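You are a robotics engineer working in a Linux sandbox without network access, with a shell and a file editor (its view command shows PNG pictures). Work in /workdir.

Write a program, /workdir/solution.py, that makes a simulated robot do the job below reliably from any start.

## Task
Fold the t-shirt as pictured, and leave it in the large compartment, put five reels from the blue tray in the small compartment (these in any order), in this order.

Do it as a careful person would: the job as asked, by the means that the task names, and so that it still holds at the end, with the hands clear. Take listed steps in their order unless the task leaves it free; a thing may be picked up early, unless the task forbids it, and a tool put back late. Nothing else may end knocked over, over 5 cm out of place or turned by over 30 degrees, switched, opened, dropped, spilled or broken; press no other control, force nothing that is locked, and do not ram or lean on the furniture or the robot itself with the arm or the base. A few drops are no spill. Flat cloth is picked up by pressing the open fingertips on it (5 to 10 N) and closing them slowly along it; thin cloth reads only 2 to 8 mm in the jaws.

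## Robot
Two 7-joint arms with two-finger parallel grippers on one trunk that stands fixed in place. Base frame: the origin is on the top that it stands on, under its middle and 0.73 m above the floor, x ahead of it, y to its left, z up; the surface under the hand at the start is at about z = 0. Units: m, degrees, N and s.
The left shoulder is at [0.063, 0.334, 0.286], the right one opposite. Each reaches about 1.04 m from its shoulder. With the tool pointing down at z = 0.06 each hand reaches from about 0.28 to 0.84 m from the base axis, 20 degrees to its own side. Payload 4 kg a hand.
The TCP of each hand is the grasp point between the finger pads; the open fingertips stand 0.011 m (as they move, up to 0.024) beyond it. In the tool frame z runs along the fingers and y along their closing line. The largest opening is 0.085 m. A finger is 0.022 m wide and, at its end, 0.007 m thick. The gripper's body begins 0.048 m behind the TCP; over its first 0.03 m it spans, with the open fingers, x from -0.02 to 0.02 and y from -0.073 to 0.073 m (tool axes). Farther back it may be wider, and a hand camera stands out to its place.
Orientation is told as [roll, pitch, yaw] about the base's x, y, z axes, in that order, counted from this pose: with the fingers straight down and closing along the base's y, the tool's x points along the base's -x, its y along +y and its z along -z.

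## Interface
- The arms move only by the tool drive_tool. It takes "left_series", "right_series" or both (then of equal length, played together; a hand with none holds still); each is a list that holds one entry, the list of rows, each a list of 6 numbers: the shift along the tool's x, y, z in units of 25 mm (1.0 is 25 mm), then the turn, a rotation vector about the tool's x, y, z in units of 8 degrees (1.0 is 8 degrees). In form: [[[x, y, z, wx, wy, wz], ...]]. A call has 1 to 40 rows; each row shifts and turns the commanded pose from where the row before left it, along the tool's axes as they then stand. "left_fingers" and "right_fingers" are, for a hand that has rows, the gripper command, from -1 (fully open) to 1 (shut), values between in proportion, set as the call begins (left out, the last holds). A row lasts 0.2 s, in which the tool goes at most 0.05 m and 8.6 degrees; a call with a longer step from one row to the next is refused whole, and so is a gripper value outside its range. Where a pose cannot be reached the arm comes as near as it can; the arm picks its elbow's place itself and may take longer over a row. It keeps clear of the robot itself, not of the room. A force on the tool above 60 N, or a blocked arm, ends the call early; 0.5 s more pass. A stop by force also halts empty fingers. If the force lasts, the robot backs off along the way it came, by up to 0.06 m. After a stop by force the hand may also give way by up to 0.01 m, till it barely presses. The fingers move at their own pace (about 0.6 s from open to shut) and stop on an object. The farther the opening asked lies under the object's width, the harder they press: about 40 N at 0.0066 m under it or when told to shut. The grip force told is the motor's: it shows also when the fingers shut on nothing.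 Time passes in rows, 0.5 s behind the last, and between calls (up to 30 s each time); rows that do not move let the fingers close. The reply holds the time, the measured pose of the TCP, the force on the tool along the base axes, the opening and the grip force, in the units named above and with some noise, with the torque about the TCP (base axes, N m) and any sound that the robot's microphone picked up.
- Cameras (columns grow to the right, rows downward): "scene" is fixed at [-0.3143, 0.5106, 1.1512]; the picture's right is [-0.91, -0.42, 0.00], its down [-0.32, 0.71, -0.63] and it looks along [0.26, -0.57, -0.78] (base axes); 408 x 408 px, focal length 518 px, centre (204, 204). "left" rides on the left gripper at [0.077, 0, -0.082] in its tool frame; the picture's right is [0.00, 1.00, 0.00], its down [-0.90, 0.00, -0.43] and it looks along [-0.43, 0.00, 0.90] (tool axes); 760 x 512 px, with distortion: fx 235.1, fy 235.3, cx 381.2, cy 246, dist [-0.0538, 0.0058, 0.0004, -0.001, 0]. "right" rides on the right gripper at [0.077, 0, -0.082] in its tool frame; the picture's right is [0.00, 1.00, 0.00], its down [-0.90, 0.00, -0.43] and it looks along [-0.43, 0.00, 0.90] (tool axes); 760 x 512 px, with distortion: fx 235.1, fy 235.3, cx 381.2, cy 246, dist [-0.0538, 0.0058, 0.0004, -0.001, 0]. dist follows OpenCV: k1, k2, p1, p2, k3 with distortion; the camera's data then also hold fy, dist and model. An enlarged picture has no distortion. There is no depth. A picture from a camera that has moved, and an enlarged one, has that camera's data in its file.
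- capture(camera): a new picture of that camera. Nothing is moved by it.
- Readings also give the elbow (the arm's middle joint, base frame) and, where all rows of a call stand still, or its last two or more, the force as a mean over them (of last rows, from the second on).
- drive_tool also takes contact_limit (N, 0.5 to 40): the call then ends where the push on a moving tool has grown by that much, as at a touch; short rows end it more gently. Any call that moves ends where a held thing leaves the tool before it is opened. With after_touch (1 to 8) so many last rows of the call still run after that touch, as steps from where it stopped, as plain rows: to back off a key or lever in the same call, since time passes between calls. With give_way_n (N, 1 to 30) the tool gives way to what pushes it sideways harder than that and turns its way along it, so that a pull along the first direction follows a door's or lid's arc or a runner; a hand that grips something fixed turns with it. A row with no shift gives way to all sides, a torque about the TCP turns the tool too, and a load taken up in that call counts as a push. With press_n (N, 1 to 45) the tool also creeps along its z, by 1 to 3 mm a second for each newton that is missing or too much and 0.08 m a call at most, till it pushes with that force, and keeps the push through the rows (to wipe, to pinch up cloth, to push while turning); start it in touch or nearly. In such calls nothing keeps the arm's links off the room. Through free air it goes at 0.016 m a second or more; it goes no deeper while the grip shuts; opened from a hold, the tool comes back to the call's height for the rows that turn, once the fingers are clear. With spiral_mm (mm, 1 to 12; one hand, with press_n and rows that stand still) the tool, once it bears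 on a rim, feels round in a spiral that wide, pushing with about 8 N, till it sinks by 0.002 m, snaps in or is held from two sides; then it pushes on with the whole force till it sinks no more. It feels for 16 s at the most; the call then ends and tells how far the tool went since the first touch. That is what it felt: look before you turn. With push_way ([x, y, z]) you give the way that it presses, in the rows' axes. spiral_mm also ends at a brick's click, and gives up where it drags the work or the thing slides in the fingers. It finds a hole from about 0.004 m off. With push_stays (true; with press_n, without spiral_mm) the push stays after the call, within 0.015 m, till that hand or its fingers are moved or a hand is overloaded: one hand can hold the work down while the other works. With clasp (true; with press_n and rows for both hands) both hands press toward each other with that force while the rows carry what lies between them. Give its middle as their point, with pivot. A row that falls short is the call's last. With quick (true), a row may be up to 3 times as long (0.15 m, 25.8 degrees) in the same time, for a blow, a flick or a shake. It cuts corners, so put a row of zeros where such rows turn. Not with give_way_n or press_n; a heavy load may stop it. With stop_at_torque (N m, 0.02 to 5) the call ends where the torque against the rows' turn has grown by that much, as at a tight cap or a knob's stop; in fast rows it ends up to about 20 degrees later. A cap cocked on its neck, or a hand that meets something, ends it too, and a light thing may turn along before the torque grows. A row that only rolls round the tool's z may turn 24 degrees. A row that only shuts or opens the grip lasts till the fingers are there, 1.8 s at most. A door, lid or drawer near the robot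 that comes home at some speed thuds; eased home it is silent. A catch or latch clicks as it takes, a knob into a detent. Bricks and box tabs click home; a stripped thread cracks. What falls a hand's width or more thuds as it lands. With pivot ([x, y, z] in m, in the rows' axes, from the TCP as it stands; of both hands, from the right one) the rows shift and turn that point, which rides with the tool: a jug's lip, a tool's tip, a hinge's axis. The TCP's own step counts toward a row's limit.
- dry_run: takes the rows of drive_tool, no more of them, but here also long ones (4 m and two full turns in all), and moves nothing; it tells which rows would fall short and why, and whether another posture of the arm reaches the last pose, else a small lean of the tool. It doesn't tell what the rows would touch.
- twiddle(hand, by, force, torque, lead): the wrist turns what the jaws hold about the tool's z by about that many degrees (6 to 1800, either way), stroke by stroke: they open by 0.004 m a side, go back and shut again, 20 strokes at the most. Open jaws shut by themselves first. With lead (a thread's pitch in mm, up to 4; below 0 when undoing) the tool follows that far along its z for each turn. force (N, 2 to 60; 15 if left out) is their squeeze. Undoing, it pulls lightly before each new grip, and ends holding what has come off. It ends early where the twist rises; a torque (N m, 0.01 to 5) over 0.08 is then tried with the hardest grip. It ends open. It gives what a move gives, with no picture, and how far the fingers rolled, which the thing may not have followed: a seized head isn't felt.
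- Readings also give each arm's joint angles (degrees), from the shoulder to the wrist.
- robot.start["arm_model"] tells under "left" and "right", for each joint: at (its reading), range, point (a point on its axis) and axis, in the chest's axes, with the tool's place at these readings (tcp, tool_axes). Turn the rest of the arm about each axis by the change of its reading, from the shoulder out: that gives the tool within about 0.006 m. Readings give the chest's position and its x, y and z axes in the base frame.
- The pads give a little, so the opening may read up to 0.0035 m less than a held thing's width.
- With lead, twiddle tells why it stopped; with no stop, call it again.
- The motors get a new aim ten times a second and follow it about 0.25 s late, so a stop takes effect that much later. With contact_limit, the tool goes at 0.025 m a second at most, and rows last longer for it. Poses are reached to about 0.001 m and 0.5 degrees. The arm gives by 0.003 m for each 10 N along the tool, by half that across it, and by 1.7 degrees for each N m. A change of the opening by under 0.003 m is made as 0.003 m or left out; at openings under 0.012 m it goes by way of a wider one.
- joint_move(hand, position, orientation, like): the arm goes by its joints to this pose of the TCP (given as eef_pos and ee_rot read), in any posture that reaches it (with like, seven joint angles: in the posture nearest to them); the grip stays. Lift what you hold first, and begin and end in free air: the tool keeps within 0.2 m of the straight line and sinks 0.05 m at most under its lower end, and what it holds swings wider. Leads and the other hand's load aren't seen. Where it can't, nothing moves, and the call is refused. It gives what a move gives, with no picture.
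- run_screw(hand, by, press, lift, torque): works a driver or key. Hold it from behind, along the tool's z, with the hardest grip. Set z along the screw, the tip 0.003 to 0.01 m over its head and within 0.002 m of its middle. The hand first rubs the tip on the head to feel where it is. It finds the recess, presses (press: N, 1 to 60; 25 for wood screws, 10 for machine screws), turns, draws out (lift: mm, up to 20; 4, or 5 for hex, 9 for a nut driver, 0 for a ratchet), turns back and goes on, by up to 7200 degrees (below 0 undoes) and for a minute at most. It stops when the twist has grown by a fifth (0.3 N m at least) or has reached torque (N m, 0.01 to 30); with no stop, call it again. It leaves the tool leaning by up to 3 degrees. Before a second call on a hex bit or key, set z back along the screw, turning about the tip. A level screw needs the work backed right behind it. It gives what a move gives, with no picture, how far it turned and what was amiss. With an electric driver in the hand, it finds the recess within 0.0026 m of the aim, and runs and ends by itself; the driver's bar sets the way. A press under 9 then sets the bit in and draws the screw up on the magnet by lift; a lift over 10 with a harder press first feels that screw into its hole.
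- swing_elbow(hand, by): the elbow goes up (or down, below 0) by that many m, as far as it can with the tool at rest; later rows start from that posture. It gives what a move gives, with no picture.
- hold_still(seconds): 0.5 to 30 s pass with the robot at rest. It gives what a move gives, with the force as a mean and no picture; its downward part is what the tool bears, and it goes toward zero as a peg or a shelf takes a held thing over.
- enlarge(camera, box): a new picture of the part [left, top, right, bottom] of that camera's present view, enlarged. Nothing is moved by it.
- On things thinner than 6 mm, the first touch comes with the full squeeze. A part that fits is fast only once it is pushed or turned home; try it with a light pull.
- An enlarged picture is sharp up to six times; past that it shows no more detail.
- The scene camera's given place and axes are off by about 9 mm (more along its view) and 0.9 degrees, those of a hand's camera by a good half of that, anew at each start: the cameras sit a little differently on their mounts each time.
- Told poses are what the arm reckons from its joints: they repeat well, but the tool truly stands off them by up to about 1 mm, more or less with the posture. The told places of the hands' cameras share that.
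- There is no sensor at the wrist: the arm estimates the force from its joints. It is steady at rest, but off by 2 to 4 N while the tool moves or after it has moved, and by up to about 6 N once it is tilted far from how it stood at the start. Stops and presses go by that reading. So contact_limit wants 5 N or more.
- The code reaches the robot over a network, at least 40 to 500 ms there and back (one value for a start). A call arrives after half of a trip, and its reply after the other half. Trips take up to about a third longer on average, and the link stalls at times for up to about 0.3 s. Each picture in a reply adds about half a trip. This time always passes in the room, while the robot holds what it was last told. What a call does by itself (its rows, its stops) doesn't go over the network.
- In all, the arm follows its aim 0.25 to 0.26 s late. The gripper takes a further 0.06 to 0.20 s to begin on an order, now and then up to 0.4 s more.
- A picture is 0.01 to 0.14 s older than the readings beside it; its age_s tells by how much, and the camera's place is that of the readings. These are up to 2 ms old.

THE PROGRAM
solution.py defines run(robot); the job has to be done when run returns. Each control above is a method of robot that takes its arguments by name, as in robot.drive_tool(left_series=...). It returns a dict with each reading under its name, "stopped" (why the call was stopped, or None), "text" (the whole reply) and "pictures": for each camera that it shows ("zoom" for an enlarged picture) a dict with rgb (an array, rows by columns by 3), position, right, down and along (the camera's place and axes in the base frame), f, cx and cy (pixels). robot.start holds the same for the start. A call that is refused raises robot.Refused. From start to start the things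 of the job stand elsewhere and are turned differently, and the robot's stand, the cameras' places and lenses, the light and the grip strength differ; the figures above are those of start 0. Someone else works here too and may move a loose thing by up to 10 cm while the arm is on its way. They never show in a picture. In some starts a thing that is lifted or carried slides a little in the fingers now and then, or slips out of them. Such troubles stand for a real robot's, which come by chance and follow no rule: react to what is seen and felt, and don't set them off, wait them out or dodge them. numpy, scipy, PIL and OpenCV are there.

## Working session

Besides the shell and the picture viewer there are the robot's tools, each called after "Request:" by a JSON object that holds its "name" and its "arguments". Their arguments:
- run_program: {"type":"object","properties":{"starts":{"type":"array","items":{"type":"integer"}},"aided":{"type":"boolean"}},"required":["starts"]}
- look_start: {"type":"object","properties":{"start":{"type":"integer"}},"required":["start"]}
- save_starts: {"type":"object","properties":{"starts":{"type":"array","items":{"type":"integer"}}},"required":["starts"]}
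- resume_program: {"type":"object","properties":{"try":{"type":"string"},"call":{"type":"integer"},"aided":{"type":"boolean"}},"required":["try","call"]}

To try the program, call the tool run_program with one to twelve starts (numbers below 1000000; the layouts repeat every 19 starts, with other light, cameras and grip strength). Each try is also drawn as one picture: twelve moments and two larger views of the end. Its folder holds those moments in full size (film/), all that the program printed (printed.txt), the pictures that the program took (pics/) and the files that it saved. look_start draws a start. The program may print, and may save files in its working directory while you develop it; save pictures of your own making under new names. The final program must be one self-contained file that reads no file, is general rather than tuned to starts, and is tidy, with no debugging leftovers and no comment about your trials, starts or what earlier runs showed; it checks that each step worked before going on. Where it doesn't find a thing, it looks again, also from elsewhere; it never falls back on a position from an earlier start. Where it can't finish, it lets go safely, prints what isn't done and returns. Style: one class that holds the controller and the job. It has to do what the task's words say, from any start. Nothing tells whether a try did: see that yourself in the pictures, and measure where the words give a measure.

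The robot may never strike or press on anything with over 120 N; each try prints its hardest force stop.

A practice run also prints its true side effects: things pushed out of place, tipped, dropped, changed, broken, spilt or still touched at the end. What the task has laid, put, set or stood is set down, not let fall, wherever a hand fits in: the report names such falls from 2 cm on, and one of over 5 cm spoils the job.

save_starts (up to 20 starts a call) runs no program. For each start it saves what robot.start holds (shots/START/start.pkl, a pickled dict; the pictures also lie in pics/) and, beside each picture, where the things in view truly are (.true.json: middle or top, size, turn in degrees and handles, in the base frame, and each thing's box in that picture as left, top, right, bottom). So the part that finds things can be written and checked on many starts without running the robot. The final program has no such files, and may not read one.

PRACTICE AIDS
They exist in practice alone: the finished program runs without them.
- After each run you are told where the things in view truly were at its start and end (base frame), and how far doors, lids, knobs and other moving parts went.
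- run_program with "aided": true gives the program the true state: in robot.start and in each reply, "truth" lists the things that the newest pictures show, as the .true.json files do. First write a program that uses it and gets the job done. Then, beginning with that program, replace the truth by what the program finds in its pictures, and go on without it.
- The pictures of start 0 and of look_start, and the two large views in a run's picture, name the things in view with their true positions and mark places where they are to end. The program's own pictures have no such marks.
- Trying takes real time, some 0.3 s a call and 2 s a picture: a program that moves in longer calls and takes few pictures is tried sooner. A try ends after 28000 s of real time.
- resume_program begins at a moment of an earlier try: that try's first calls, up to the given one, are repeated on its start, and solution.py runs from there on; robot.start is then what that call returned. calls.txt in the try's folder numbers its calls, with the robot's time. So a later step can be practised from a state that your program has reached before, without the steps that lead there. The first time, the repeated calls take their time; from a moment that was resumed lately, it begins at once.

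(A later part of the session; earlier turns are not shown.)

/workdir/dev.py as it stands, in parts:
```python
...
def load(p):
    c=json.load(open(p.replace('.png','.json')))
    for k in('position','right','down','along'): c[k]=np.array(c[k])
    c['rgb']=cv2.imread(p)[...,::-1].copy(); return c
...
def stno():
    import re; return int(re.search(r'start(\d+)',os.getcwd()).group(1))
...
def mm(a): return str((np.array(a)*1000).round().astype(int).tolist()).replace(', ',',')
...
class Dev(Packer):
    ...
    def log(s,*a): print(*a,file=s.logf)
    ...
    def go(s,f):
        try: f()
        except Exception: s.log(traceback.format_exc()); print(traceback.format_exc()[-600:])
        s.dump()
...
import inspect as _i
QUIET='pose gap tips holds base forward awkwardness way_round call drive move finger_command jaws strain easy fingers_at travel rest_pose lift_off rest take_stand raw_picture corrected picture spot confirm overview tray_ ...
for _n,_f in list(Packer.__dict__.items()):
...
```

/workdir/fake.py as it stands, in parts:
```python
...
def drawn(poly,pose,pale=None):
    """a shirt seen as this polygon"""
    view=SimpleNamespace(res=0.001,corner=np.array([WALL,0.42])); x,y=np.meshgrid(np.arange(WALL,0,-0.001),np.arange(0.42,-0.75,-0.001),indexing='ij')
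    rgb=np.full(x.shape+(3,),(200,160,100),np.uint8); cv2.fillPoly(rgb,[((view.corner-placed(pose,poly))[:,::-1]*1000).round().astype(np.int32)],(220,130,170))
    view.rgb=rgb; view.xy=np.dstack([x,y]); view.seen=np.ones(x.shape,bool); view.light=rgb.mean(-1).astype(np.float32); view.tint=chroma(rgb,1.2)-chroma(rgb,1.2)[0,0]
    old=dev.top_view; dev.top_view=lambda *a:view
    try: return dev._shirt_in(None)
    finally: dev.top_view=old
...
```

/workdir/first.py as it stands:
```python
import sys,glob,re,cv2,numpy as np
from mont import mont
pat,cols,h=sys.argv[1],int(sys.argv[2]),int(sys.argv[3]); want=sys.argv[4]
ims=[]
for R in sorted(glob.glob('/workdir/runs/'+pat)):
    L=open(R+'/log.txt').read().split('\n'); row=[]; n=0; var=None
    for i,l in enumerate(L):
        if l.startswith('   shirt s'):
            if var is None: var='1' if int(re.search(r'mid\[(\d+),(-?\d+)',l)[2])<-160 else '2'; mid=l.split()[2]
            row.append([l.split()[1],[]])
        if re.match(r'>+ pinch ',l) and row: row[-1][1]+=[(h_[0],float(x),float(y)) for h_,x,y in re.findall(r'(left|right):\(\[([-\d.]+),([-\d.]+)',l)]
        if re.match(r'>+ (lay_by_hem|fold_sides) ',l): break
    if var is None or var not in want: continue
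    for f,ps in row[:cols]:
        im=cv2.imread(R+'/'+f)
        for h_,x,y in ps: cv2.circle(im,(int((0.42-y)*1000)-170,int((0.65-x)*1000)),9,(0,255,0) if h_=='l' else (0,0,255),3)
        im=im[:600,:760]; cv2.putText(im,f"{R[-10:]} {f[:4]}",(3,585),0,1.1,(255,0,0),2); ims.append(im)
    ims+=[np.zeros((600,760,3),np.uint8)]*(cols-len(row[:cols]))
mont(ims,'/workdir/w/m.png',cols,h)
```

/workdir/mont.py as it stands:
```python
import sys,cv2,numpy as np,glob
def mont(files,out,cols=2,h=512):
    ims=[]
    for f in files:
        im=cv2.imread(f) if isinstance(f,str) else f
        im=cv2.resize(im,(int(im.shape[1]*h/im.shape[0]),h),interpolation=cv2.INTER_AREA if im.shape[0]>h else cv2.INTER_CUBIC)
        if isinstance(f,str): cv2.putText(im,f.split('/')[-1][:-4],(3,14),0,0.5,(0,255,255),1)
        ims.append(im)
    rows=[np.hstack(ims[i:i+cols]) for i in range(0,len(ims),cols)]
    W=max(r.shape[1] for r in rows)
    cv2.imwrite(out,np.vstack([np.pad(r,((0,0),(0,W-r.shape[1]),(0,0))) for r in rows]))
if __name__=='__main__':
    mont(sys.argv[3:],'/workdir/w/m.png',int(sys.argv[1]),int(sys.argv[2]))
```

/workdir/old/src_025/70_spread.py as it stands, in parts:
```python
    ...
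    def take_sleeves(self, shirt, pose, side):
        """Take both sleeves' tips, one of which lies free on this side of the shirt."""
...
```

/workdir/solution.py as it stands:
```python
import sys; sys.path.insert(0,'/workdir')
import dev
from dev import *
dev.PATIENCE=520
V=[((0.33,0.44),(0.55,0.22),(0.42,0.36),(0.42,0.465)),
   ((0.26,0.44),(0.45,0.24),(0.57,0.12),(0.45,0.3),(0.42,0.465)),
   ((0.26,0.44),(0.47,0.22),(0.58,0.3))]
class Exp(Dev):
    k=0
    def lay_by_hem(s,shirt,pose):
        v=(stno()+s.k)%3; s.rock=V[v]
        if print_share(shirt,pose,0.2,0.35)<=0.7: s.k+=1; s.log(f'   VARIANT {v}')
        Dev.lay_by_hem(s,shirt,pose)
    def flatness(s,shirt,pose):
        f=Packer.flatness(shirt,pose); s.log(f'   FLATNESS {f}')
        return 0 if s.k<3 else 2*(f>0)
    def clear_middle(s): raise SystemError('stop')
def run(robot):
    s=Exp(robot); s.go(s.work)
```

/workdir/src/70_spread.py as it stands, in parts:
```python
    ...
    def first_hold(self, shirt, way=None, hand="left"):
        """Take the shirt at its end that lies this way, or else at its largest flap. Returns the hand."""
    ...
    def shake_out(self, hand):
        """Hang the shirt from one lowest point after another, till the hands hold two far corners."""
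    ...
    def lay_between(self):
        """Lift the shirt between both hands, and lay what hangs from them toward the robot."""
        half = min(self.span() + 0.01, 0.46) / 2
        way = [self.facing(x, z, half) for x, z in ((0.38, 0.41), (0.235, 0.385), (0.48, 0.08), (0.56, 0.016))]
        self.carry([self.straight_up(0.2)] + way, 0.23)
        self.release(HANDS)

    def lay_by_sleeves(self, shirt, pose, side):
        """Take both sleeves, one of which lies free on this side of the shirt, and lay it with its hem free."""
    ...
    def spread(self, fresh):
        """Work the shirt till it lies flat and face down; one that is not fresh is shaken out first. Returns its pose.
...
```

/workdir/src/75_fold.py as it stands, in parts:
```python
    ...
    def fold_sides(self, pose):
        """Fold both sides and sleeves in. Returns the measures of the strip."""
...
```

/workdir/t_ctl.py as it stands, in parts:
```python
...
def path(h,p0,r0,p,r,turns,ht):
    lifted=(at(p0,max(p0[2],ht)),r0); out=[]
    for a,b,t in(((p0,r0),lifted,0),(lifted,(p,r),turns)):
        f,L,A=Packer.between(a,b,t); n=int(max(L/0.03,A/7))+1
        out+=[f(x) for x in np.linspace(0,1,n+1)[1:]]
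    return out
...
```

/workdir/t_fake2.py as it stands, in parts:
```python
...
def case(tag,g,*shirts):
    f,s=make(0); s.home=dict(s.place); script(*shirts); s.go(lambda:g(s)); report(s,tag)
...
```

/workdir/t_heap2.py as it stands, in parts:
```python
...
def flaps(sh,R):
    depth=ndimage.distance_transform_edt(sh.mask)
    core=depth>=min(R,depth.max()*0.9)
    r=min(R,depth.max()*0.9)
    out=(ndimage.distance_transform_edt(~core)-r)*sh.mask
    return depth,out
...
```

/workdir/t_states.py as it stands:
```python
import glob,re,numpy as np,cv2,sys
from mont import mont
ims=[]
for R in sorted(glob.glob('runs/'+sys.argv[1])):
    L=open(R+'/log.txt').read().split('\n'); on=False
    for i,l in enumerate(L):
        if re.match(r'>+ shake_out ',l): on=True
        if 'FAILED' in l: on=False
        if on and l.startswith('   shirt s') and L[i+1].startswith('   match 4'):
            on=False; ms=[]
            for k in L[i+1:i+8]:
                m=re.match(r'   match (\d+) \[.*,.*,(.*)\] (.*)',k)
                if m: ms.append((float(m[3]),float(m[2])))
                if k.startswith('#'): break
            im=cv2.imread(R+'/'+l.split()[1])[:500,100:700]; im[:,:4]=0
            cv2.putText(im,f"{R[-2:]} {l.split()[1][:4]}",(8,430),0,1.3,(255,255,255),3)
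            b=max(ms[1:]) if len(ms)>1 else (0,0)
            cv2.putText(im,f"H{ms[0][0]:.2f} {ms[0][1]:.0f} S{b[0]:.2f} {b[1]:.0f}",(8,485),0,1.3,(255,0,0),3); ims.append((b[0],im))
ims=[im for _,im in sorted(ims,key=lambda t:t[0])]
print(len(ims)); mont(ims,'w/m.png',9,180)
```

```bash
cd /workdir && cat src/65_rigid.py src/80_reels.py src/90_job.py; cat exp15.py t_fake2.py fake.py summ.py after.py
```

```text
    # ------------------------------------------------------------ sliding the leaflet and the kit tray

    def approach(self, thing, hand, standing, gap, height):
        """Take the hand to where standing(pose) says, and make sure that the thing is still there."""
        for _ in range(4):
            before = self.place[thing.name]
            self.travel({hand: standing(before)}, {hand: gap}, height)
            if not self.confirm(thing, hand):
                self.look_for(thing, before[1])
            elif np.linalg.norm(self.place[thing.name][:2] - before[:2]) < 0.03:
                return self.place[thing.name]
        raise Failed(f"the {thing.name} is not where it was seen")

    @staticmethod
    def leaflet_grip(pose):
        """The grip on the leaflet's left edge, turned so little that the wrist keeps off the wall and the arm."""
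        edge = placed(pose, on_panel(PANEL_HALF - 0.005, 0.095))
        frame = (0, 0, np.clip(pose[2], -2.0, 4.0))
        slope, right = placed(frame, on_panel(0, 1)), placed(frame, (0, -1, 0))
        rot = tool(right - 0.36 * slope, np.cross(right, slope))
        return edge, flip_if(rot, rot[2, 0] < 0)

    def slide_leaflet(self, hand, goal):
        """Slide the leaflet to a pose by its left edge. Returns where it stood."""
        def standing(pose):
            position, rot = self.leaflet_grip(pose)
            return position - 0.12 * rot[:, 2] + [-0.04, 0.0, 0.02], rot
        goal = np.r_[goal[:2], np.clip(goal[2], -2.0, 4.0)]
        origin = None
        for _ in range(4):
            pose = self.approach(LEAFLET, hand, standing, 0.05, 0.3)
            origin = pose if origin is None else origin
            if np.linalg.norm(pose[:2] - goal[:2]) < 0.015 and abs(pose[2] - goal[2]) < 15:
                break
            position, rot = self.leaflet_grip(pose)
            self.move({hand: [(position - 0.05 * rot[:, 2], rot)]})
            self.drive({hand: [position]}, 0.05)
            self.jaws({hand: 0})
            if self.holds(hand):
                near, far = sorted((pose, goal), key=lambda p: -p[1])
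                square = np.array([far[0], near[1] - 0.03, 0.0])
                way = [square, goal] if near[1] - far[1] > 0.05 else [goal]
                self.drive({hand: [self.leaflet_grip(p) for p in way]}, 0.12, 15)
                position, rot = self.pose(hand)
                angle = bearing(np.cross(UP, rot[:, 1]) * np.sign(np.cross(UP, rot[:, 1])[1])) - 90
                self.place["leaflet"] = np.r_[(position - self.leaflet_grip(np.r_[0, 0, angle])[0])[:2], angle]
            self.jaws({hand: 0.05})
            self.move({hand: [position - 0.06 * rot[:, 2], standing(self.place["leaflet"])]})
            if self.confirm(LEAFLET, hand) and np.linalg.norm(self.place["leaflet"][:2] - goal[:2]) < 0.015:
                break
        else:
            raise Failed("the leaflet did not follow the hand")
        position, rot = self.pose(hand)
        self.drive({hand: [self.easy(hand, position + 0.09 * UP, rot[:, 1], rot[:, 0], 0.7 * rot[:2, 2])]}, 0.2, 60)
        self.rest(hand)
        return origin

    def park_leaflet(self):
        """Slide the leaflet along the wall to the right, out of the way."""
        self.rest()
        self.home["leaflet"] = self.place["leaflet"]
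        if self.place["leaflet"][1] > HAND_OVER[1]:
            self.home["leaflet"] = self.slide_leaflet("left", HAND_OVER)
        self.slide_leaflet("right", PARKED)

    def return_leaflet(self):
        self.rest()
        home = self.home["leaflet"]
        if self.place["leaflet"][1] < HAND_OVER[1] - 0.02:
            self.slide_leaflet("right", HAND_OVER if home[1] > HAND_OVER[1] else home)
        if home[1] > HAND_OVER[1]:
            self.slide_leaflet("left", home)

    def tray_grip(self, pose):
        """The right hand's grip on the kit tray's right wall."""
        ahead = heading(pose[2])
        return self.fingers_at("right", placed(pose, (LARGE, 0.002 - TRAY[1])), 0.01, ahead, level=True)

    def slide_tray(self, goal):
        """Slide the kit tray to a pose, passing in front of the right arm's foot."""
        def standing(pose):
            return raised(self.tray_grip(pose), 0.16)
        for attempt in range(4):
            pose = self.approach(KIT_TRAY, "right", standing, 0.06, 0.2)
            self.home.setdefault("kit tray", pose)
            if np.linalg.norm(pose[:2] - goal[:2]) < 0.008 and abs(pose[2] - goal[2]) < 3:
                return
            grip = self.tray_grip(pose)
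            self.move({"right": [raised(grip, 0.025)]}, gaps={"right": 0.018})
            if self.feel_to("right", grip) < 0.005:
                self.jaws({"right": 0})
            if self.holds("right"):
                way = [goal]
                if (pose[1] < -0.5) != (goal[1] < -0.5):
                    way.insert(0, np.array([0.305, -0.53, 0.0]))
                if not self.drive({"right": [self.tray_grip(p) for p in way]}, 0.1, 15):
                    self.place["kit tray"] = goal
            self.jaws({"right": 0.018})
            self.move({"right": [raised(self.pose("right"), 0.05)]})
        raise Failed("the kit tray did not follow the hand")

    # ------------------------------------------------------------ the reels

    def in_small(self, xy):
        x, y = own(self.place["kit tray"], xy)
        return abs(x - SMALL) < 0.03 and abs(y) < 0.105

    def find_reel(self):
        """Look for a reel that is not in the small compartment yet, from one place after another."""
        for x, y, z, lean in ((0.23, 0.1, 0.22, -0.3), (0.42, 0.12, 0.25, 0.0), (0.42, MIDDLE, 0.25, 0.0),
                              (0.25, MIDDLE, 0.25, -0.3)):
            self.travel({"left": self.easy("left", [x, y, z], (0, 1), (-1, 0), (lean, 0))}, {"left": OPEN}, 0.15)
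            loose = [reel for reel in reels_in(self.picture("left"), (0.0, 0.63, -0.45, 0.39)) if not self.in_small(reel)]
            if loose:
                return loose
        return []

    def slot_pose(self, grip, reel, slot):
        """The pose that holds a reel, gripped like this, at a place along the small compartment."""
        tray = self.place["kit tray"]
        spin = turn(UP, tray[2] - 90 - bearing(np.cross(grip[1][:, 1], -UP)))
        return at(placed(tray, (SMALL, slot)), 0) + spin @ (grip[0] - at(reel, 0)), spin @ grip[1]

    def reel_grip(self, reel, slots):
        """The easiest grip for a reel, and the one of these slots that suits it."""
        options = []
        for angle in range(0, 360, 10):
            rot = self.easy("left", at(reel, 0.035), heading(angle + 90), heading(angle), level=True)[1]
            lean = abs(rot[2, 0])
            position = at(reel, 0.02) - (TIPS - 0.002 - (0.011 - 0.008 * lean) / -rot[2, 2]) * rot[:, 2]
            wrist = position - WRIST * rot[:, 2]
            if abs((angle - bearing(wrist[:2] - self.base("left")) + 180) % 360 - 180) > 155:
                continue
            parts = position + np.array([[0.077, 0, -0.082], [0, 0.06, -0.06], [0, -0.06, -0.06]]) @ rot.T
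            room = min(np.linalg.norm(parts[:, :2] - post, axis=1).min() for post in ((0, 0), self.base("left")))
            for slot in slots:
                there = self.slot_pose((position, rot), reel, slot)
                strain = self.strain("left", position, rot[:, 2]) + self.strain("left", there[0], there[1][:, 2])
                cost = (2 * lean + 0.7 * max(-rot[2, 0], 0) + 50 * strain + 30 * max(0.1 - room, 0)
                        + 50 * max(-wall_room(position, rot), 0) + 0.002 * abs((angle + 270) % 360 - 180) - 0.2 * slot)
                options.append((cost, (position, rot), slot))
        return min(options, key=lambda option: option[0])[1:]

    def pick_reel(self, reel, slots):
        """Take up the reel that was seen here. Returns its place, the grip and its slot, or None."""
        for _ in range(3):
            grip, slot = self.reel_grip(reel, slots)
            self.travel({"left": raised(grip, 0.085)}, {"left": 0.056}, 0.13)
            area = (reel[0] - 0.14, reel[0] + 0.14, reel[1] - 0.14, reel[1] + 0.14)
            seen = [r for r in reels_in(self.picture("left"), area) if not self.in_small(r)]
            if not seen:
                return None
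            before, reel = reel, min(seen, key=lambda r: np.linalg.norm(r - reel))
            if np.linalg.norm(reel - before) < 0.012:
                break
        else:
            return None
        grip = (grip[0] + at(reel - before, 0), grip[1])
        self.move({"left": [raised(grip, 0.03)]}, 0.15)
        if self.feel_to("left", grip) < 0.004:
            self.jaws({"left": 0})
        if self.holds("left") and abs(self.gap("left") - REEL) < 0.005:
            return reel, (self.pose("left")[0], grip[1]), slot
        self.jaws({"left": 0.056})
        self.move({"left": [raised(grip, 0.085)]})
        return None

    def place_reel(self, reel, grip, slot):
        """Carry the reel low over the bench, and set it down in its slot."""
        self.move({"left": [raised(grip, CARRY)]}, 0.15)
        for _ in range(3):
            there = self.slot_pose(grip, reel, slot)
            halfway = at((0.26, 0.03), grip[0][2] + CARRY)
            turned = self.way_round("left", self.pose("left"), (halfway, there[1]))
            self.move({"left": [turned, raised(there, CARRY)]}, 0.2, 40)
            if self.confirm(KIT_TRAY, "left") or self.spot(KIT_TRAY, [self.picture("left")]):
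                break
            self.move({"left": [raised(there, 0.2)]})
            if not self.spot(KIT_TRAY, [self.picture("left")]):
                self.travel({"right": self.easy("right", [0.3, -0.42, 0.33], (0, 1), (1, 0), (0.3, 0.2))}, height=0.33)
                self.spot(KIT_TRAY, [self.picture("right")])
                self.rest("right")
        else:
            raise Failed("the kit tray was not found")
        there = self.slot_pose(grip, reel, slot)
        self.move({"left": [raised(there, CARRY), raised(there, 0.03)]}, 0.1)
        if self.feel_to("left", raised(there, 0.0005)) > 0.014:
            raise Failed("the reel does not go down into the compartment")
        self.jaws({"left": REEL + 0.011})
        self.move({"left": [raised(there, 0.07)]}, 0.12)

    def stowed_reels(self):
        """Look into the small compartment. Returns how far along it each reel stands."""
        tray = self.place["kit tray"]
        x, y = placed(tray, (SMALL, 0.0))
        self.travel({"left": self.easy("left", [x + 0.05, y, 0.2], (0, 1), (-1, 0), (-0.2, 0))}, {"left": OPEN}, 0.15)
        cam = self.picture("left")
        pose = refine(KIT_TRAY, [cam], tray)
        if pose is None:
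            self.look_for(KIT_TRAY, tray[1])
        else:
            self.place["kit tray"] = pose
        return [own(self.place["kit tray"], reel)[1] for reel in reels_in(cam, (x - 0.15, x + 0.15, y - 0.25, y + 0.25))
                if self.in_small(reel)]

    def pack_reels(self):
        """Move the reels into the small compartment. Returns how many stand there."""
        self.rest()
        stowed, loose = [], []
        for _ in range(16):
            slots = [y for y in np.linspace(-0.085, 0.085, 5) if all(abs(y - other) > REEL + 0.002 for other in stowed)]
            loose = loose or self.find_reel()
            if not slots or not loose:
                break
            loose.sort(key=lambda reel: np.linalg.norm(reel - self.base("left")))
            try:
                picked = self.pick_reel(loose.pop(0), slots)
                if picked:
                    self.place_reel(*picked)
                    stowed.append(picked[2])
                else:
                    loose = []
            except Failed as trouble:
                print(f"Trying again: {trouble}")
                self.let_go()
                loose = []
            if not loose:
                stowed = self.stowed_reels()
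                if len(stowed) == 5:
                    break
        return len(stowed)

    # ------------------------------------------------------------ the job

    def let_go(self):
        """Set down what the hands hold where they are, and lift them off."""
        for hand in HANDS:
            if self.holds(hand):
                position = self.pose(hand)[0]
                if position[2] > 0.12:
                    self.drive({hand: [at(position, 0.12)]}, 0.1)
                self.drive({hand: [at(position, TIPS + 0.004)]}, contact_limit=8)
        self.jaws({hand: min(self.gap(hand) + 0.02, OPEN) for hand in HANDS})
        for hand in HANDS:
            self.lift_off(hand)

    def attempt(self, what, step):
        """Run a step. If it fails, let go, tell what is not done, and return False."""
        try:
            step()
            return True
        except Failed as trouble:
            print(f"Not done: {what} ({trouble}).")
            try:
                self.let_go()
            except Failed:
                print("The hands could not be lifted off.")
            return False

    def stow_shirt(self):
        flaws = self.pack_shirt()
        if flaws:
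            print("Not done: the shirt is in the tray, but " + ", and ".join(flaws) + ".")

    def stow_reels(self):
        count = self.pack_reels()
        if count < 5:
            raise Failed(f"only {count} of them are there")

    def return_tray(self):
        self.rest()
        self.slide_tray(self.home["kit tray"])

    def work(self):
        if not (self.attempt("finding the things", self.survey)
                and self.attempt("moving the leaflet aside", self.park_leaflet)
                and self.attempt("folding the shirt into the large compartment", self.stow_shirt)
                and self.attempt("putting five reels into the small compartment", self.stow_reels)):
            print("The job is not finished.")
        if "kit tray" in self.home:
            self.attempt("putting the kit tray back", self.return_tray)
        if "leaflet" in self.home:
            self.attempt("putting the leaflet back", self.return_leaflet)
        self.attempt("taking the hands away", self.rest)


def run(robot):
    Packer(robot).work()
import sys; sys.path.insert(0,'/workdir')
import dev
from dev import *
dev.PATIENCE=480
def run(robot):
    s=Dev(robot); s.go(s.work)
from fake import *
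rect=lambda l,w:[(0,w/2),(l,w/2),(l,-w/2),(0,-w/2)]
P=np.array([0.162,MIDDLE,0.0])
def case(tag,g,*shirts):
    f,s=make(0); s.home=dict(s.place); script(*shirts); s.go(lambda:g(s)); report(s,tag)
heap=drawn([(0.1*np.cos(a),0.11*np.sin(a)) for a in np.arange(0,6.28,0.5)],(0.19,-0.16,0))
ropeL=drawn(rect(0.4,0.1),(0.49,-0.07,90)); ropeR=drawn(rect(0.46,0.1),(0.49,-0.51,90))
case('shake',lambda s:s.shake_out(heap),ropeL,ropeR)
ropeL2=drawn(rect(0.47,0.1),(0.49,-0.14,90))
case('shake1',lambda s:s.shake_out(heap),ropeL2)
f1=drawn(WHOLE,(0.2,-0.15,8))
case('hem',lambda s:s.lay_by_hem(f1,np.array([0.2,-0.15,8])),f1)
f2=drawn(WHOLE,(0.6,-0.15,170))
case('sleeves',lambda s:(s.take_sleeves(f2,np.array([0.6,-0.15,170]),1),s.lay_between()),f2)
for p in((0.26,-0.145,-3),(0.16,-0.15,3),(0.15,-0.16,-4),(0.405,-0.025,-90),(0.3,-0.2,30),(0.3,-0.1,-40)):
    f1=drawn(WHOLE,p); case(f'hem {p}',lambda s:(s.overview(),s.lay_by_hem(f1,np.array(p)),s.see_shirt()),f1)
f1=drawn(WHOLE,(0.26,-0.15,0)); old=dev.print_share; dev.print_share=lambda *a:1
case('swap',lambda s:(s.lay_by_hem(f1,np.array((0.26,-0.15,0))),s.see_shirt()),f1); dev.print_share=old
flat=drawn(WHOLE,P)
a=drawn(LEFT_HALF+[(0.42,-0.09),(0.36,-0.09),(0.32,-0.135),(0.27,-0.09),(0,-0.09)][0:0]+[(0.42,-0.09),(0,-0.09)],P)
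b=drawn([(0,0.09),(0.27,0.09),(0.32,0.135),(0.36,0.09),(0.43,0.09),(0.43,-0.09),(0,-0.09)],P)
strip=drawn(rect(0.43,0.18),P); pk=drawn(rect(0.215,0.18),(0.39,MIDDLE,0))
case('sides',lambda s:s.fold_sides(P),drawn(LEFT_HALF+[(0.42,-0.09),(0.36,-0.09),(0.32,-0.135),(0.27,-0.09),(0,-0.09)],P),a,b,strip)
def fh(s):
    p=s.fold_hem(oblong(strip,P,0.425)); print(s.flaws(p)); s.turn_into_tray(p); s.rest(); s.slide_tray(np.array([0.37, MIDDLE - 0.005, 0.0])); script(drawn(rect(0.215,0.18),(0.3,MIDDLE,0))); print(s.inspect()); s.log('> clear'); s.clear_middle()
case('fold hem',fh,strip,pk)
case('spread',lambda s:print(s.spread()),flat)
"""kinematic stand-in for the robot: finds Python errors and poses out of reach"""
import os; os.chdir('/workdir/w')
import sys; sys.path.insert(0,'/workdir')
import dev
from dev import *
class Fake:
    class Refused(Exception): pass
    def __init__(s,st=0):
        z=pickle.load(open(f'/workdir/shots/{st}/start.pkl','rb')); s.start=z; s.z={k:v for k,v in z.items() if k not in('pictures','arm_model')}; s.P=Packer(s); s.z['text']=''; s.z['stopped']=None
        s.pose={h:s.P.pose(h) for h in HANDS}; s.held=0.003; s.blank=dict(z['pictures']['left']); s.notes=[]; s.over={}
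    def ik(s,h,pos,rot):
        q=np.array(s.z[h+'_joint angles'],float)
        for _ in range(8):
            tcp,axes,points,hinges=s.P.forward(h,q); e=np.r_[pos-tcp,0.3*rotvec(rot@axes.T)]
            if np.linalg.norm(e)<0.0005: break
            J=np.vstack([np.cross(hinges,tcp-points).T,0.3*hinges.T]); I=J.T@np.linalg.inv(J@J.T+1e-4*np.eye(6))
            q=q+np.clip(np.degrees(I@e),-25,25)
        s.z[h+'_joint angles']=q.tolist()
        for j,lim in enumerate([160,115,75,143.5,160,116.5,163]):
            if abs(q[j])>lim and abs(q[j])>abs(s.over.get((h,j),0)): s.over[h,j]=q[j]
        if q[1]<-12: s.over[h,1]=min(q[1],s.over.get((h,1),0))
        return np.linalg.norm(e)
    def put(s,h,p,r):
        s.pose[h]=(p,r); s.z[h+'_eef_pos']=p.tolist(); s.z[h+'_ee_rot']=Rotation.from_matrix(r@DOWN).as_euler('xyz',degrees=True).tolist()
    def drive_tool(s,**k):
        worst={}; n=0; near=9; s.over={}
        series={h:k[h+'_series'][0] for h in HANDS if h+'_series' in k}
        n=len(list(series.values())[0]); assert 1<=n<=40 and all(len(v)==n for v in series.values())
        for i in range(n):
            for h,rows in series.items():
                row=np.array(rows[i]); p,r=s.pose[h]; lim=3 if k.get('quick') else 1
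                if np.linalg.norm(row[:3])*0.025>0.05*lim+1e-6 or np.linalg.norm(row[3:])*8>8.6*lim: raise s.Refused('long row')
                p=p+r@row[:3]*0.025; r=r@Rotation.from_rotvec(row[3:]*8,degrees=True).as_matrix(); s.put(h,p,r)
                worst[h]=max(worst.get(h,0),s.ik(h,p,r))
            pts={h:np.array([s.pose[h][0]+s.pose[h][1]@c for c in([0,0,-0.06],[0.077,0,-0.082],[0,0,-0.15],[0,0,-0.23],[0,0,-0.31])]) for h in HANDS}
            near=min(near,np.linalg.norm(pts['left'][:,None]-pts['right'],axis=2).min())
        for h in series:
            if h+'_fingers' in k:
                g=(1-k[h+'_fingers'])/2*OPEN; s.z[h+'_finger_gap']=max(g,s.held)
        s.z['time']+=0.2*n+0.7
        s.z['text']='\n'.join([f'SHORT {h} {w:.3f}' for h,w in worst.items() if w>0.005]+([f'NEAR {near:.3f}'] if near<0.1 else [])+[f'SHORT {h} q{j+1}={v:.0f}' for (h,j),v in s.over.items()])
        return dict(s.z)
    def joint_move(s,hand,position,orientation,like):
        s.z[hand+'_joint angles']=like; r=rpy(*orientation)
        for _ in range(3): s.ik(hand,np.array(position),r)
        s.put(hand,np.array(position),r); s.z["time"]+=3; s.over={}; s.z["text"]=""; return dict(s.z)
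    def swing_elbow(s,hand,by):
        q=np.array(s.z[hand+'_joint angles'])
        for _ in range(200):
            if abs(q[2])<28: break
            tcp,axes,points,hinges=s.P.forward(hand,q); J=np.vstack([np.cross(hinges,tcp-points).T,0.3*hinges.T]); n=np.linalg.svd(J)[2][-1]
            s.z[hand+'_joint angles']=(q-n*np.sign(n[2]*q[2])*2).tolist(); s.ik(hand,*s.pose[hand]); q=np.array(s.z[hand+'_joint angles'])
        return dict(s.z)
    def hold_still(s,seconds): return dict(s.z)
    def capture(s,camera): return dict(pictures={camera:s.blank},text='')
    def enlarge(s,camera,box): return dict(pictures={'zoom':s.blank},text='')
def make(st=0):
    f=Fake(st); s=Dev(f); s.mounts={h:np.zeros(6) for h in HANDS}; s.wood={h:np.zeros(2) for h in HANDS}
    for n,key in(('leaflet','leaflet'),('kit tray','kit tray')):
        t=truth0(n,st); a=(t['yaw']+180)%180-90; c=np.array(t['centre'][:2])-(0.0965*heading(a) if n=='leaflet' else 0); s.place[key]=np.r_[c,a]
    dev.refine=lambda thing,cams,pose:pose
    s.travel({h:s.rest_pose(h) for h in HANDS},dict.fromkeys(HANDS,OPEN),0.35); s.rest()
    return f,s
def drawn(poly,pose,pale=None):
    """a shirt seen as this polygon"""
    view=SimpleNamespace(res=0.001,corner=np.array([WALL,0.42])); x,y=np.meshgrid(np.arange(WALL,0,-0.001),np.arange(0.42,-0.75,-0.001),indexing='ij')
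    rgb=np.full(x.shape+(3,),(200,160,100),np.uint8); cv2.fillPoly(rgb,[((view.corner-placed(pose,poly))[:,::-1]*1000).round().astype(np.int32)],(220,130,170))
    view.rgb=rgb; view.xy=np.dstack([x,y]); view.seen=np.ones(x.shape,bool); view.light=rgb.mean(-1).astype(np.float32); view.tint=chroma(rgb,1.2)-chroma(rgb,1.2)[0,0]
    old=dev.top_view; dev.top_view=lambda *a:view
    try: return dev._shirt_in(None)
    finally: dev.top_view=old
def script(*shirts):
    q=list(shirts); dev.shirt_in=lambda *a:q.pop(0) if len(q)>1 else q[0]
def report(s,tag=''):
    L=open('log.txt').read().split('\n'); out=[]
    for i,l in enumerate(L):
        if 'SHORT' in l or 'NEAR' in l or 'FAILED' in l or 'Error' in l or 'File "built"' in l:
            out.append(([m for m in L[:i] if m.startswith('>')] or [''])[-1][:40]+' | '+L[i-1][:70]+' | '+l[:150])
    print(tag,f"{s.state['time']:.0f}s",*out[:12],sep='\n  ' if out else ' ')
import sys,glob,re
# one line per start: the chain of steps
for R in sorted(glob.glob('/workdir/runs/'+sys.argv[1])):
    out=[]; L=open(R+'/log.txt').read().split('\n')
    for l in L:
        m=re.match(r'>+ (\w+) @(\d+) (\d+)s',l)
        if m and m[1] in 'shake_out take_sleeves lay_by_hem swap_hem fold_sides fold_hem turn_into_tray inspect pack_reels return_tray return_leaflet look_for shift'.split(): out.append(f"{m[1].replace('_','')[:7]}@{m[2]}")
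        if m and m[1]=='draw_out': out.append('d')
        m=re.match(r'<+ (\w+) FAILED @(\d+) (.*)',l)
        if m and not (out and out[-1].startswith('!') and f'@{m[2]}' in out[-1]): out.append(f"!{m[1]}@{m[2]}({' '.join(m[3].split()[1:4])})")
    print(R.split('/')[-1][4:],re.findall(r'#\d+ (\d+s/\d+)','\n'.join(L))[-1],' '.join(out))
import sys,glob,re,cv2
from mont import mont
# snapshots of the spread loop that follow a given step
pat,step,cols,h=sys.argv[1],sys.argv[2],int(sys.argv[3]),int(sys.argv[4])
ims=[]
for R in sorted(glob.glob('/workdir/runs/'+pat)):
    L=open(R+'/log.txt').read().split('\n'); on=False
    for i,l in enumerate(L):
        if re.match(r'>>>> (%s) '%step,l): on=True
        elif re.match(r'>>>> (shake_out|take_sleeves|lay_by_hem|recover)',l) or 'FAILED' in l: on=False
        if on and l.startswith('   shirt s') and L[i+1].startswith('   match 4'):
            f=l.split()[1]; im=cv2.imread(R+'/'+f)[:560,70:730]; nxt=[m.split()[1] for m in L[i:] if m.startswith('>')][:1]
            t=f"{R[-2:]} {f[:4]} {' '.join(L[i+1].split()[2:])} {L[i+2].split()[-1] if 'settle' in L[i+2] else ''} {nxt[0][:8] if nxt else ''}"
            cv2.putText(im,t,(3,545),0,0.68,(255,0,0),2); ims.append(im); on=False
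print(len(ims)); a=int(sys.argv[5]) if len(sys.argv)>5 else 0
mont(ims[a:a+24],'/workdir/w/m.png',cols,h)
```

```bash
cd /workdir && cat t_heap2.py | head -30; python - <<'E'
import pickle,sys
sys.path.insert(0,'/workdir')
from dev import *
H=pickle.load(open('w/heaps.pkl','rb'))
print(type(H),len(H))
items=H.items() if isinstance(H,dict) else enumerate(H)
for k,sh in items:
    if isinstance(sh,tuple): print([type(a) for a in sh]); sh=[a for a in sh if hasattr(a,'mask')][0]
    depth=ndimage.distance_transform_edt(sh.mask)*sh.view.res
    inner=depth>0.013; pts=sh.view.xy[inner]; w=flaps(depth,sh.view.res)[inner]
    print(k,mm(pts[np.argmax(w)]),round(w.max(),4),'area',sh.mask.sum()/1e6)
E
```

```text
from dev import *
from mont import mont
H=pickle.load(open('w/heaps.pkl','rb'))
def flaps(sh,R):
    depth=ndimage.distance_transform_edt(sh.mask)
    core=depth>=min(R,depth.max()*0.9)
    r=min(R,depth.max()*0.9)
    out=(ndimage.distance_transform_edt(~core)-r)*sh.mask
    return depth,out
for R in (40,50,60,70):
    print('R',R)
    for run,sh in H[:8]:
        depth,out=flaps(sh,R)
        lab,n=ndimage.label(out>4)
        res=sorted([(int(out[lab==k].sum()/1000),int((lab==k).sum()),int(out[lab==k].max()),mm(sh.view.xy[lab==k].mean(0))) for k in range(1,n+1)],reverse=True)[:3]
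        print(run[-7:],int(depth.max()),res)
<class 'list'> 22
[<class 'str'>, <class 'types.SimpleNamespace'>]
0 [242,-250] 0.005 area 0.029001
[<class 'str'>, <class 'types.SimpleNamespace'>]
1 [241,-251] 0.0046 area 0.029183
[<class 'str'>, <class 'types.SimpleNamespace'>]
2 [135,-67] 0.0028 area 0.031143
[<class 'str'>, <class 'types.SimpleNamespace'>]
3 [133,-68] 0.0029 area 0.03159
[<class 'str'>, <class 'types.SimpleNamespace'>]
4 [242,-250] 0.0044 area 0.029255
[<class 'str'>, <class 'types.SimpleNamespace'>]
5 [242,-250] 0.0046 area 0.029097
[<class 'str'>, <class 'types.SimpleNamespace'>]
6 [133,-70] 0.003 area 0.0311
[<class 'str'>, <class 'types.SimpleNamespace'>]
7 [134,-67] 0.0031 area 0.031411
[<class 'str'>, <class 'types.SimpleNamespace'>]
8 [134,-66] 0.0029 area 0.031597
[<class 'str'>, <class 'types.SimpleNamespace'>]
9 [134,-68] 0.0026 area 0.031394
[<class 'str'>, <class 'types.SimpleNamespace'>]
10 [132,-70] 0.0031 area 0.031396
[<class 'str'>, <class 'types.SimpleNamespace'>]
11 [133,-69] 0.0031 area 0.031358
[<class 'str'>, <class 'types.SimpleNamespace'>]
12 [240,-252] 0.0038 area 0.029335
[<class 'str'>, <class 'types.SimpleNamespace'>]
13 [133,-68] 0.003 area 0.031254
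[<class 'str'>, <class 'types.SimpleNamespace'>]
14 [241,-249] 0.0042 area 0.029237
[<class 'str'>, <class 'types.SimpleNamespace'>]
15 [240,-251] 0.0042 area 0.02917
[<class 'str'>, <class 'types.SimpleNamespace'>]
16 [242,-250] 0.0043 area 0.02893
[<class 'str'>, <class 'types.SimpleNamespace'>]
17 [241,-251] 0.0045 area 0.029376
[<class 'str'>, <class 'types.SimpleNamespace'>]
18 [133,-69] 0.0029 area 0.031181
[<class 'str'>, <class 'types.SimpleNamespace'>]
19 [241,-249] 0.0044 area 0.02908
[<class 'str'>, <class 'types.SimpleNamespace'>]
20 [131,-71] 0.0031 area 0.031445
[<class 'str'>, <class 'types.SimpleNamespace'>]
21 [134,-69] 0.003 area 0.031352
```

```bash
cd /workdir && sed -i 's/facing by_hem straight_up/facing touch_down span straight_up/' dev.py && sed -i 's/take_sleeves/lay_by_sleeves/; s/ swap_hem//' summ.py after.py lays.py first.py t_states.py t_rope.py folds.py 2>/dev/null; python - <<'E'
s=open('/workdir/t_fake2.py').read()
s=s.replace("s.shake_out(heap)","s.shake_out(s.first_hold(heap))")
s=s.replace("(s.take_sleeves(f2,np.array([0.6,-0.15,170]),1),s.lay_between())","s.lay_by_sleeves(f2,np.array([0.6,-0.15,170]),1)")
s=s.replace("s.spread()","s.spread(True)")
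s='\n'.join(l for l in s.split('\n') if 'swap' not in l and 'old=dev.print_share' not in l)
s=s.replace("case('sides',","case('sides2',lambda s:(setattr(s,'far_grip',(0.362,0.143,0.057)),s.fold_sides(P)),drawn(LEFT_HALF+[(0.42,-0.09),(0.36,-0.09),(0.32,-0.135),(0.27,-0.09),(0,-0.09)],P),a,b,strip)\ncase('sides',")
open('/workdir/t_fake2.py','w').write(s)
E
time python t_fake2.py; cat lays.py folds.py show.sh
```

```text
shake
  52s
  >> lay_between @22 44s  | #23 50s/1 r [560,-380,40] [0,0,-90] F[0,0,0] g3.0 q[-13,45,-12,93,13,4 |    !! ['SHORT right q2=-12']
shake1 34s
hem 21s
sleeves
  19s
  >> lay_between @5 11s  | #6 17s/0 r [560,-380,40] [0,0,-90] F[0,0,0] g3.0 q[-20,47,-24,93,26,44 |    !! ['SHORT right q2=-13']
hem (0.26, -0.145, -3) 33s
hem (0.16, -0.15, 3)
  37s
  >> pinch @5 13s {left:([0.165,-0.004,0.0 | #6 16s/0 r [178,-278,48] [0,-41,-87] F[0,0,0] g32.0 q[43,48,-32,137,45 |    !! ['NEAR 0.070']
  >> pinch @5 13s {left:([0.165,-0.004,0.0 | #7 17s/0 r [178,-278,24] [0,-41,-87] F[0,0,0] g32.0 q[45,53,-29,137,49 |    !! ['NEAR 0.070']
  >> pinch @5 13s {left:([0.165,-0.004,0.0 | #8 18s/0 r [178,-278,24] [0,-41,-87] F[0,0,0] g3.0 q[45,53,-29,137,49, |    !! ['NEAR 0.070']
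  >> pinch @5 13s {left:([0.165,-0.004,0.0 | #9 24s/0 r [370,-295,204] [0,0,-90] F[0,0,0] g3.0 q[-48,21,-69,117,23, |    !! ['SHORT right q3=-77']
hem (0.15, -0.16, -4)
  37s
  >> pinch @5 13s {left:([0.172,-0.016,0.0 | #6 16s/0 r [153,-289,48] [0,-44,-94] F[0,0,0] g32.0 q[43,50,-31,138,40 |    !! ['NEAR 0.061']
  >> pinch @5 13s {left:([0.172,-0.016,0.0 | #7 17s/0 r [153,-289,24] [0,-44,-94] F[0,0,0] g32.0 q[45,54,-28,137,44 |    !! ['NEAR 0.060']
  >> pinch @5 13s {left:([0.172,-0.016,0.0 | #8 18s/0 r [153,-289,24] [0,-44,-94] F[0,0,0] g3.0 q[45,54,-28,137,44, |    !! ['NEAR 0.060']
  >> pinch @5 13s {left:([0.172,-0.016,0.0 | #9 24s/0 r [370,-295,204] [0,0,-90] F[0,0,0] g3.0 q[-48,21,-70,117,24, |    !! ['NEAR 0.094', 'SHORT right q3=-77']
hem (0.405, -0.025, -90)
  35s
  >> pinch @5 13s {left:([0.548,-0.035,0.0 | #9 25s/1 r [370,-293,204] [0,0,-90] F[0,0,0] g3.0 q[-10,9,-18,118,3,53 |    !! ['NEAR 0.050']
hem (0.3, -0.2, 30) 33s
hem (0.3, -0.1, -40) 33s
sides2 61s
sides 60s
[]
['its print is not on top']
fold hem
  130s
  >>> set_upright @26 44s right [0.450,-0. | #35 64s/1 r [224,-441,269] [0,-11,90] F[0,0,0] g3.0 q[0,-10,39,122,-1, |    !! ['SHORT left q7=-167']
  >>> set_upright @26 44s right [0.450,-0. | #36 67s/1 r [415,-441,44] [7,-11,89] F[0,0,0] g3.0 q[-1,42,32,110,-36, |    !! ['SHORT left q7=-167']
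  >>> set_upright @50 84s right [0.450,-0. | #52 90s/1 l [375,-150,390] [0,5,0] F[0,0,0] g85.0 q[44,51,-63,22,45,11 |    !! ['SHORT left q6=118']
[ 0.16215454 -0.149997   -0.00176615]
spread 10s
import sys,glob,re,cv2
from mont import mont
pat,cols,h=sys.argv[1],int(sys.argv[2]),int(sys.argv[3]); a=int(sys.argv[4]) if len(sys.argv)>4 else 0
ims=[]
for R in sorted(glob.glob('/workdir/runs/'+pat)):
    L=open(R+'/log.txt').read().split('\n'); on=None; v='swap'
    for i,l in enumerate(L):
        if 'VARIANT' in l: v=l.split()[1]
        if re.match(r'>+ lay_by_hem ',l): on=v; v='swap'
        if on and l.startswith('   shirt s') and L[i+1].startswith('   match 4'):
            f=l.split()[1]; im=cv2.imread(R+'/'+f)[:560,70:730]; fl=[m.split()[1] for m in L[i:i+5] if 'FLATNESS' in m]
            t=f"{R[-2:]} {f[:4]} V{on} {' '.join(L[i+1].split()[2:])} F{''.join(fl)}"
            cv2.putText(im,t,(3,545),0,0.68,(255,0,0),2); ims.append(im); on=None
print(len(ims)); mont(ims[a:a+20],'/workdir/w/m.png',cols,h)
import sys,glob,re,cv2,numpy as np
from mont import mont
pat,cols,h=sys.argv[1],int(sys.argv[2]),int(sys.argv[3])
ims=[]
for R in sorted(glob.glob('/workdir/runs/'+pat)):
    L=open(R+'/log.txt').read().split('\n'); on=False; row=[]; last=None
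    for i,l in enumerate(L):
        if re.match(r'>+ fold_sides ',l): on=True; row=[last] if last else []
        if re.match(r'>+ (spread|pack_reels) ',l): on=False
        if l.startswith('   shirt s'):
            last=l.split()[1]
            if on: row.append(last)
    for f in row[:cols]:
        im=cv2.imread(R+'/'+f)[:560,130:670]; cv2.putText(im,f"{R[-10:]} {f[:4]}",(3,545),0,0.8,(255,0,0),2); ims.append(im)
    if row: ims+=[np.zeros((560,540,3),np.uint8)]*(cols-len(row[:cols]))
mont(ims,'/workdir/w/m.png',cols,h)
#!/bin/bash
# compact log of a run: show.sh RUNDIR-pattern [all]
for R in $(ls -d /workdir/runs/$1); do echo "=== $R"; if [ -n "$2" ]; then sed 's/ q\[[^]]*\]//' $R/log.txt | cut -c1-200; else grep -vE '^#[0-9]+ [0-9/s]+ [^S]*$' $R/log.txt | sed 's/ q\[[^]]*\]//' | cut -c1-200; fi; tail -5 $R/printed.txt; done
real	0m14.595s
user	0m14.285s
sys	0m0.580s
```

```bash
cd /workdir && cat > exp18.py <<'E'
import sys; sys.path.insert(0,'/workdir')
import dev
from dev import *
dev.PATIENCE=640
def run(robot):
    s=Dev(robot)
    if stno()%2: s.far_grip=(0.362,0.143,0.057)
    s.log('VARIANT',s.far_grip)
    s.go(s.work)
E
cp exp18.py solution.py; cp -r src old/src_026
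```

```text
(no output)
```

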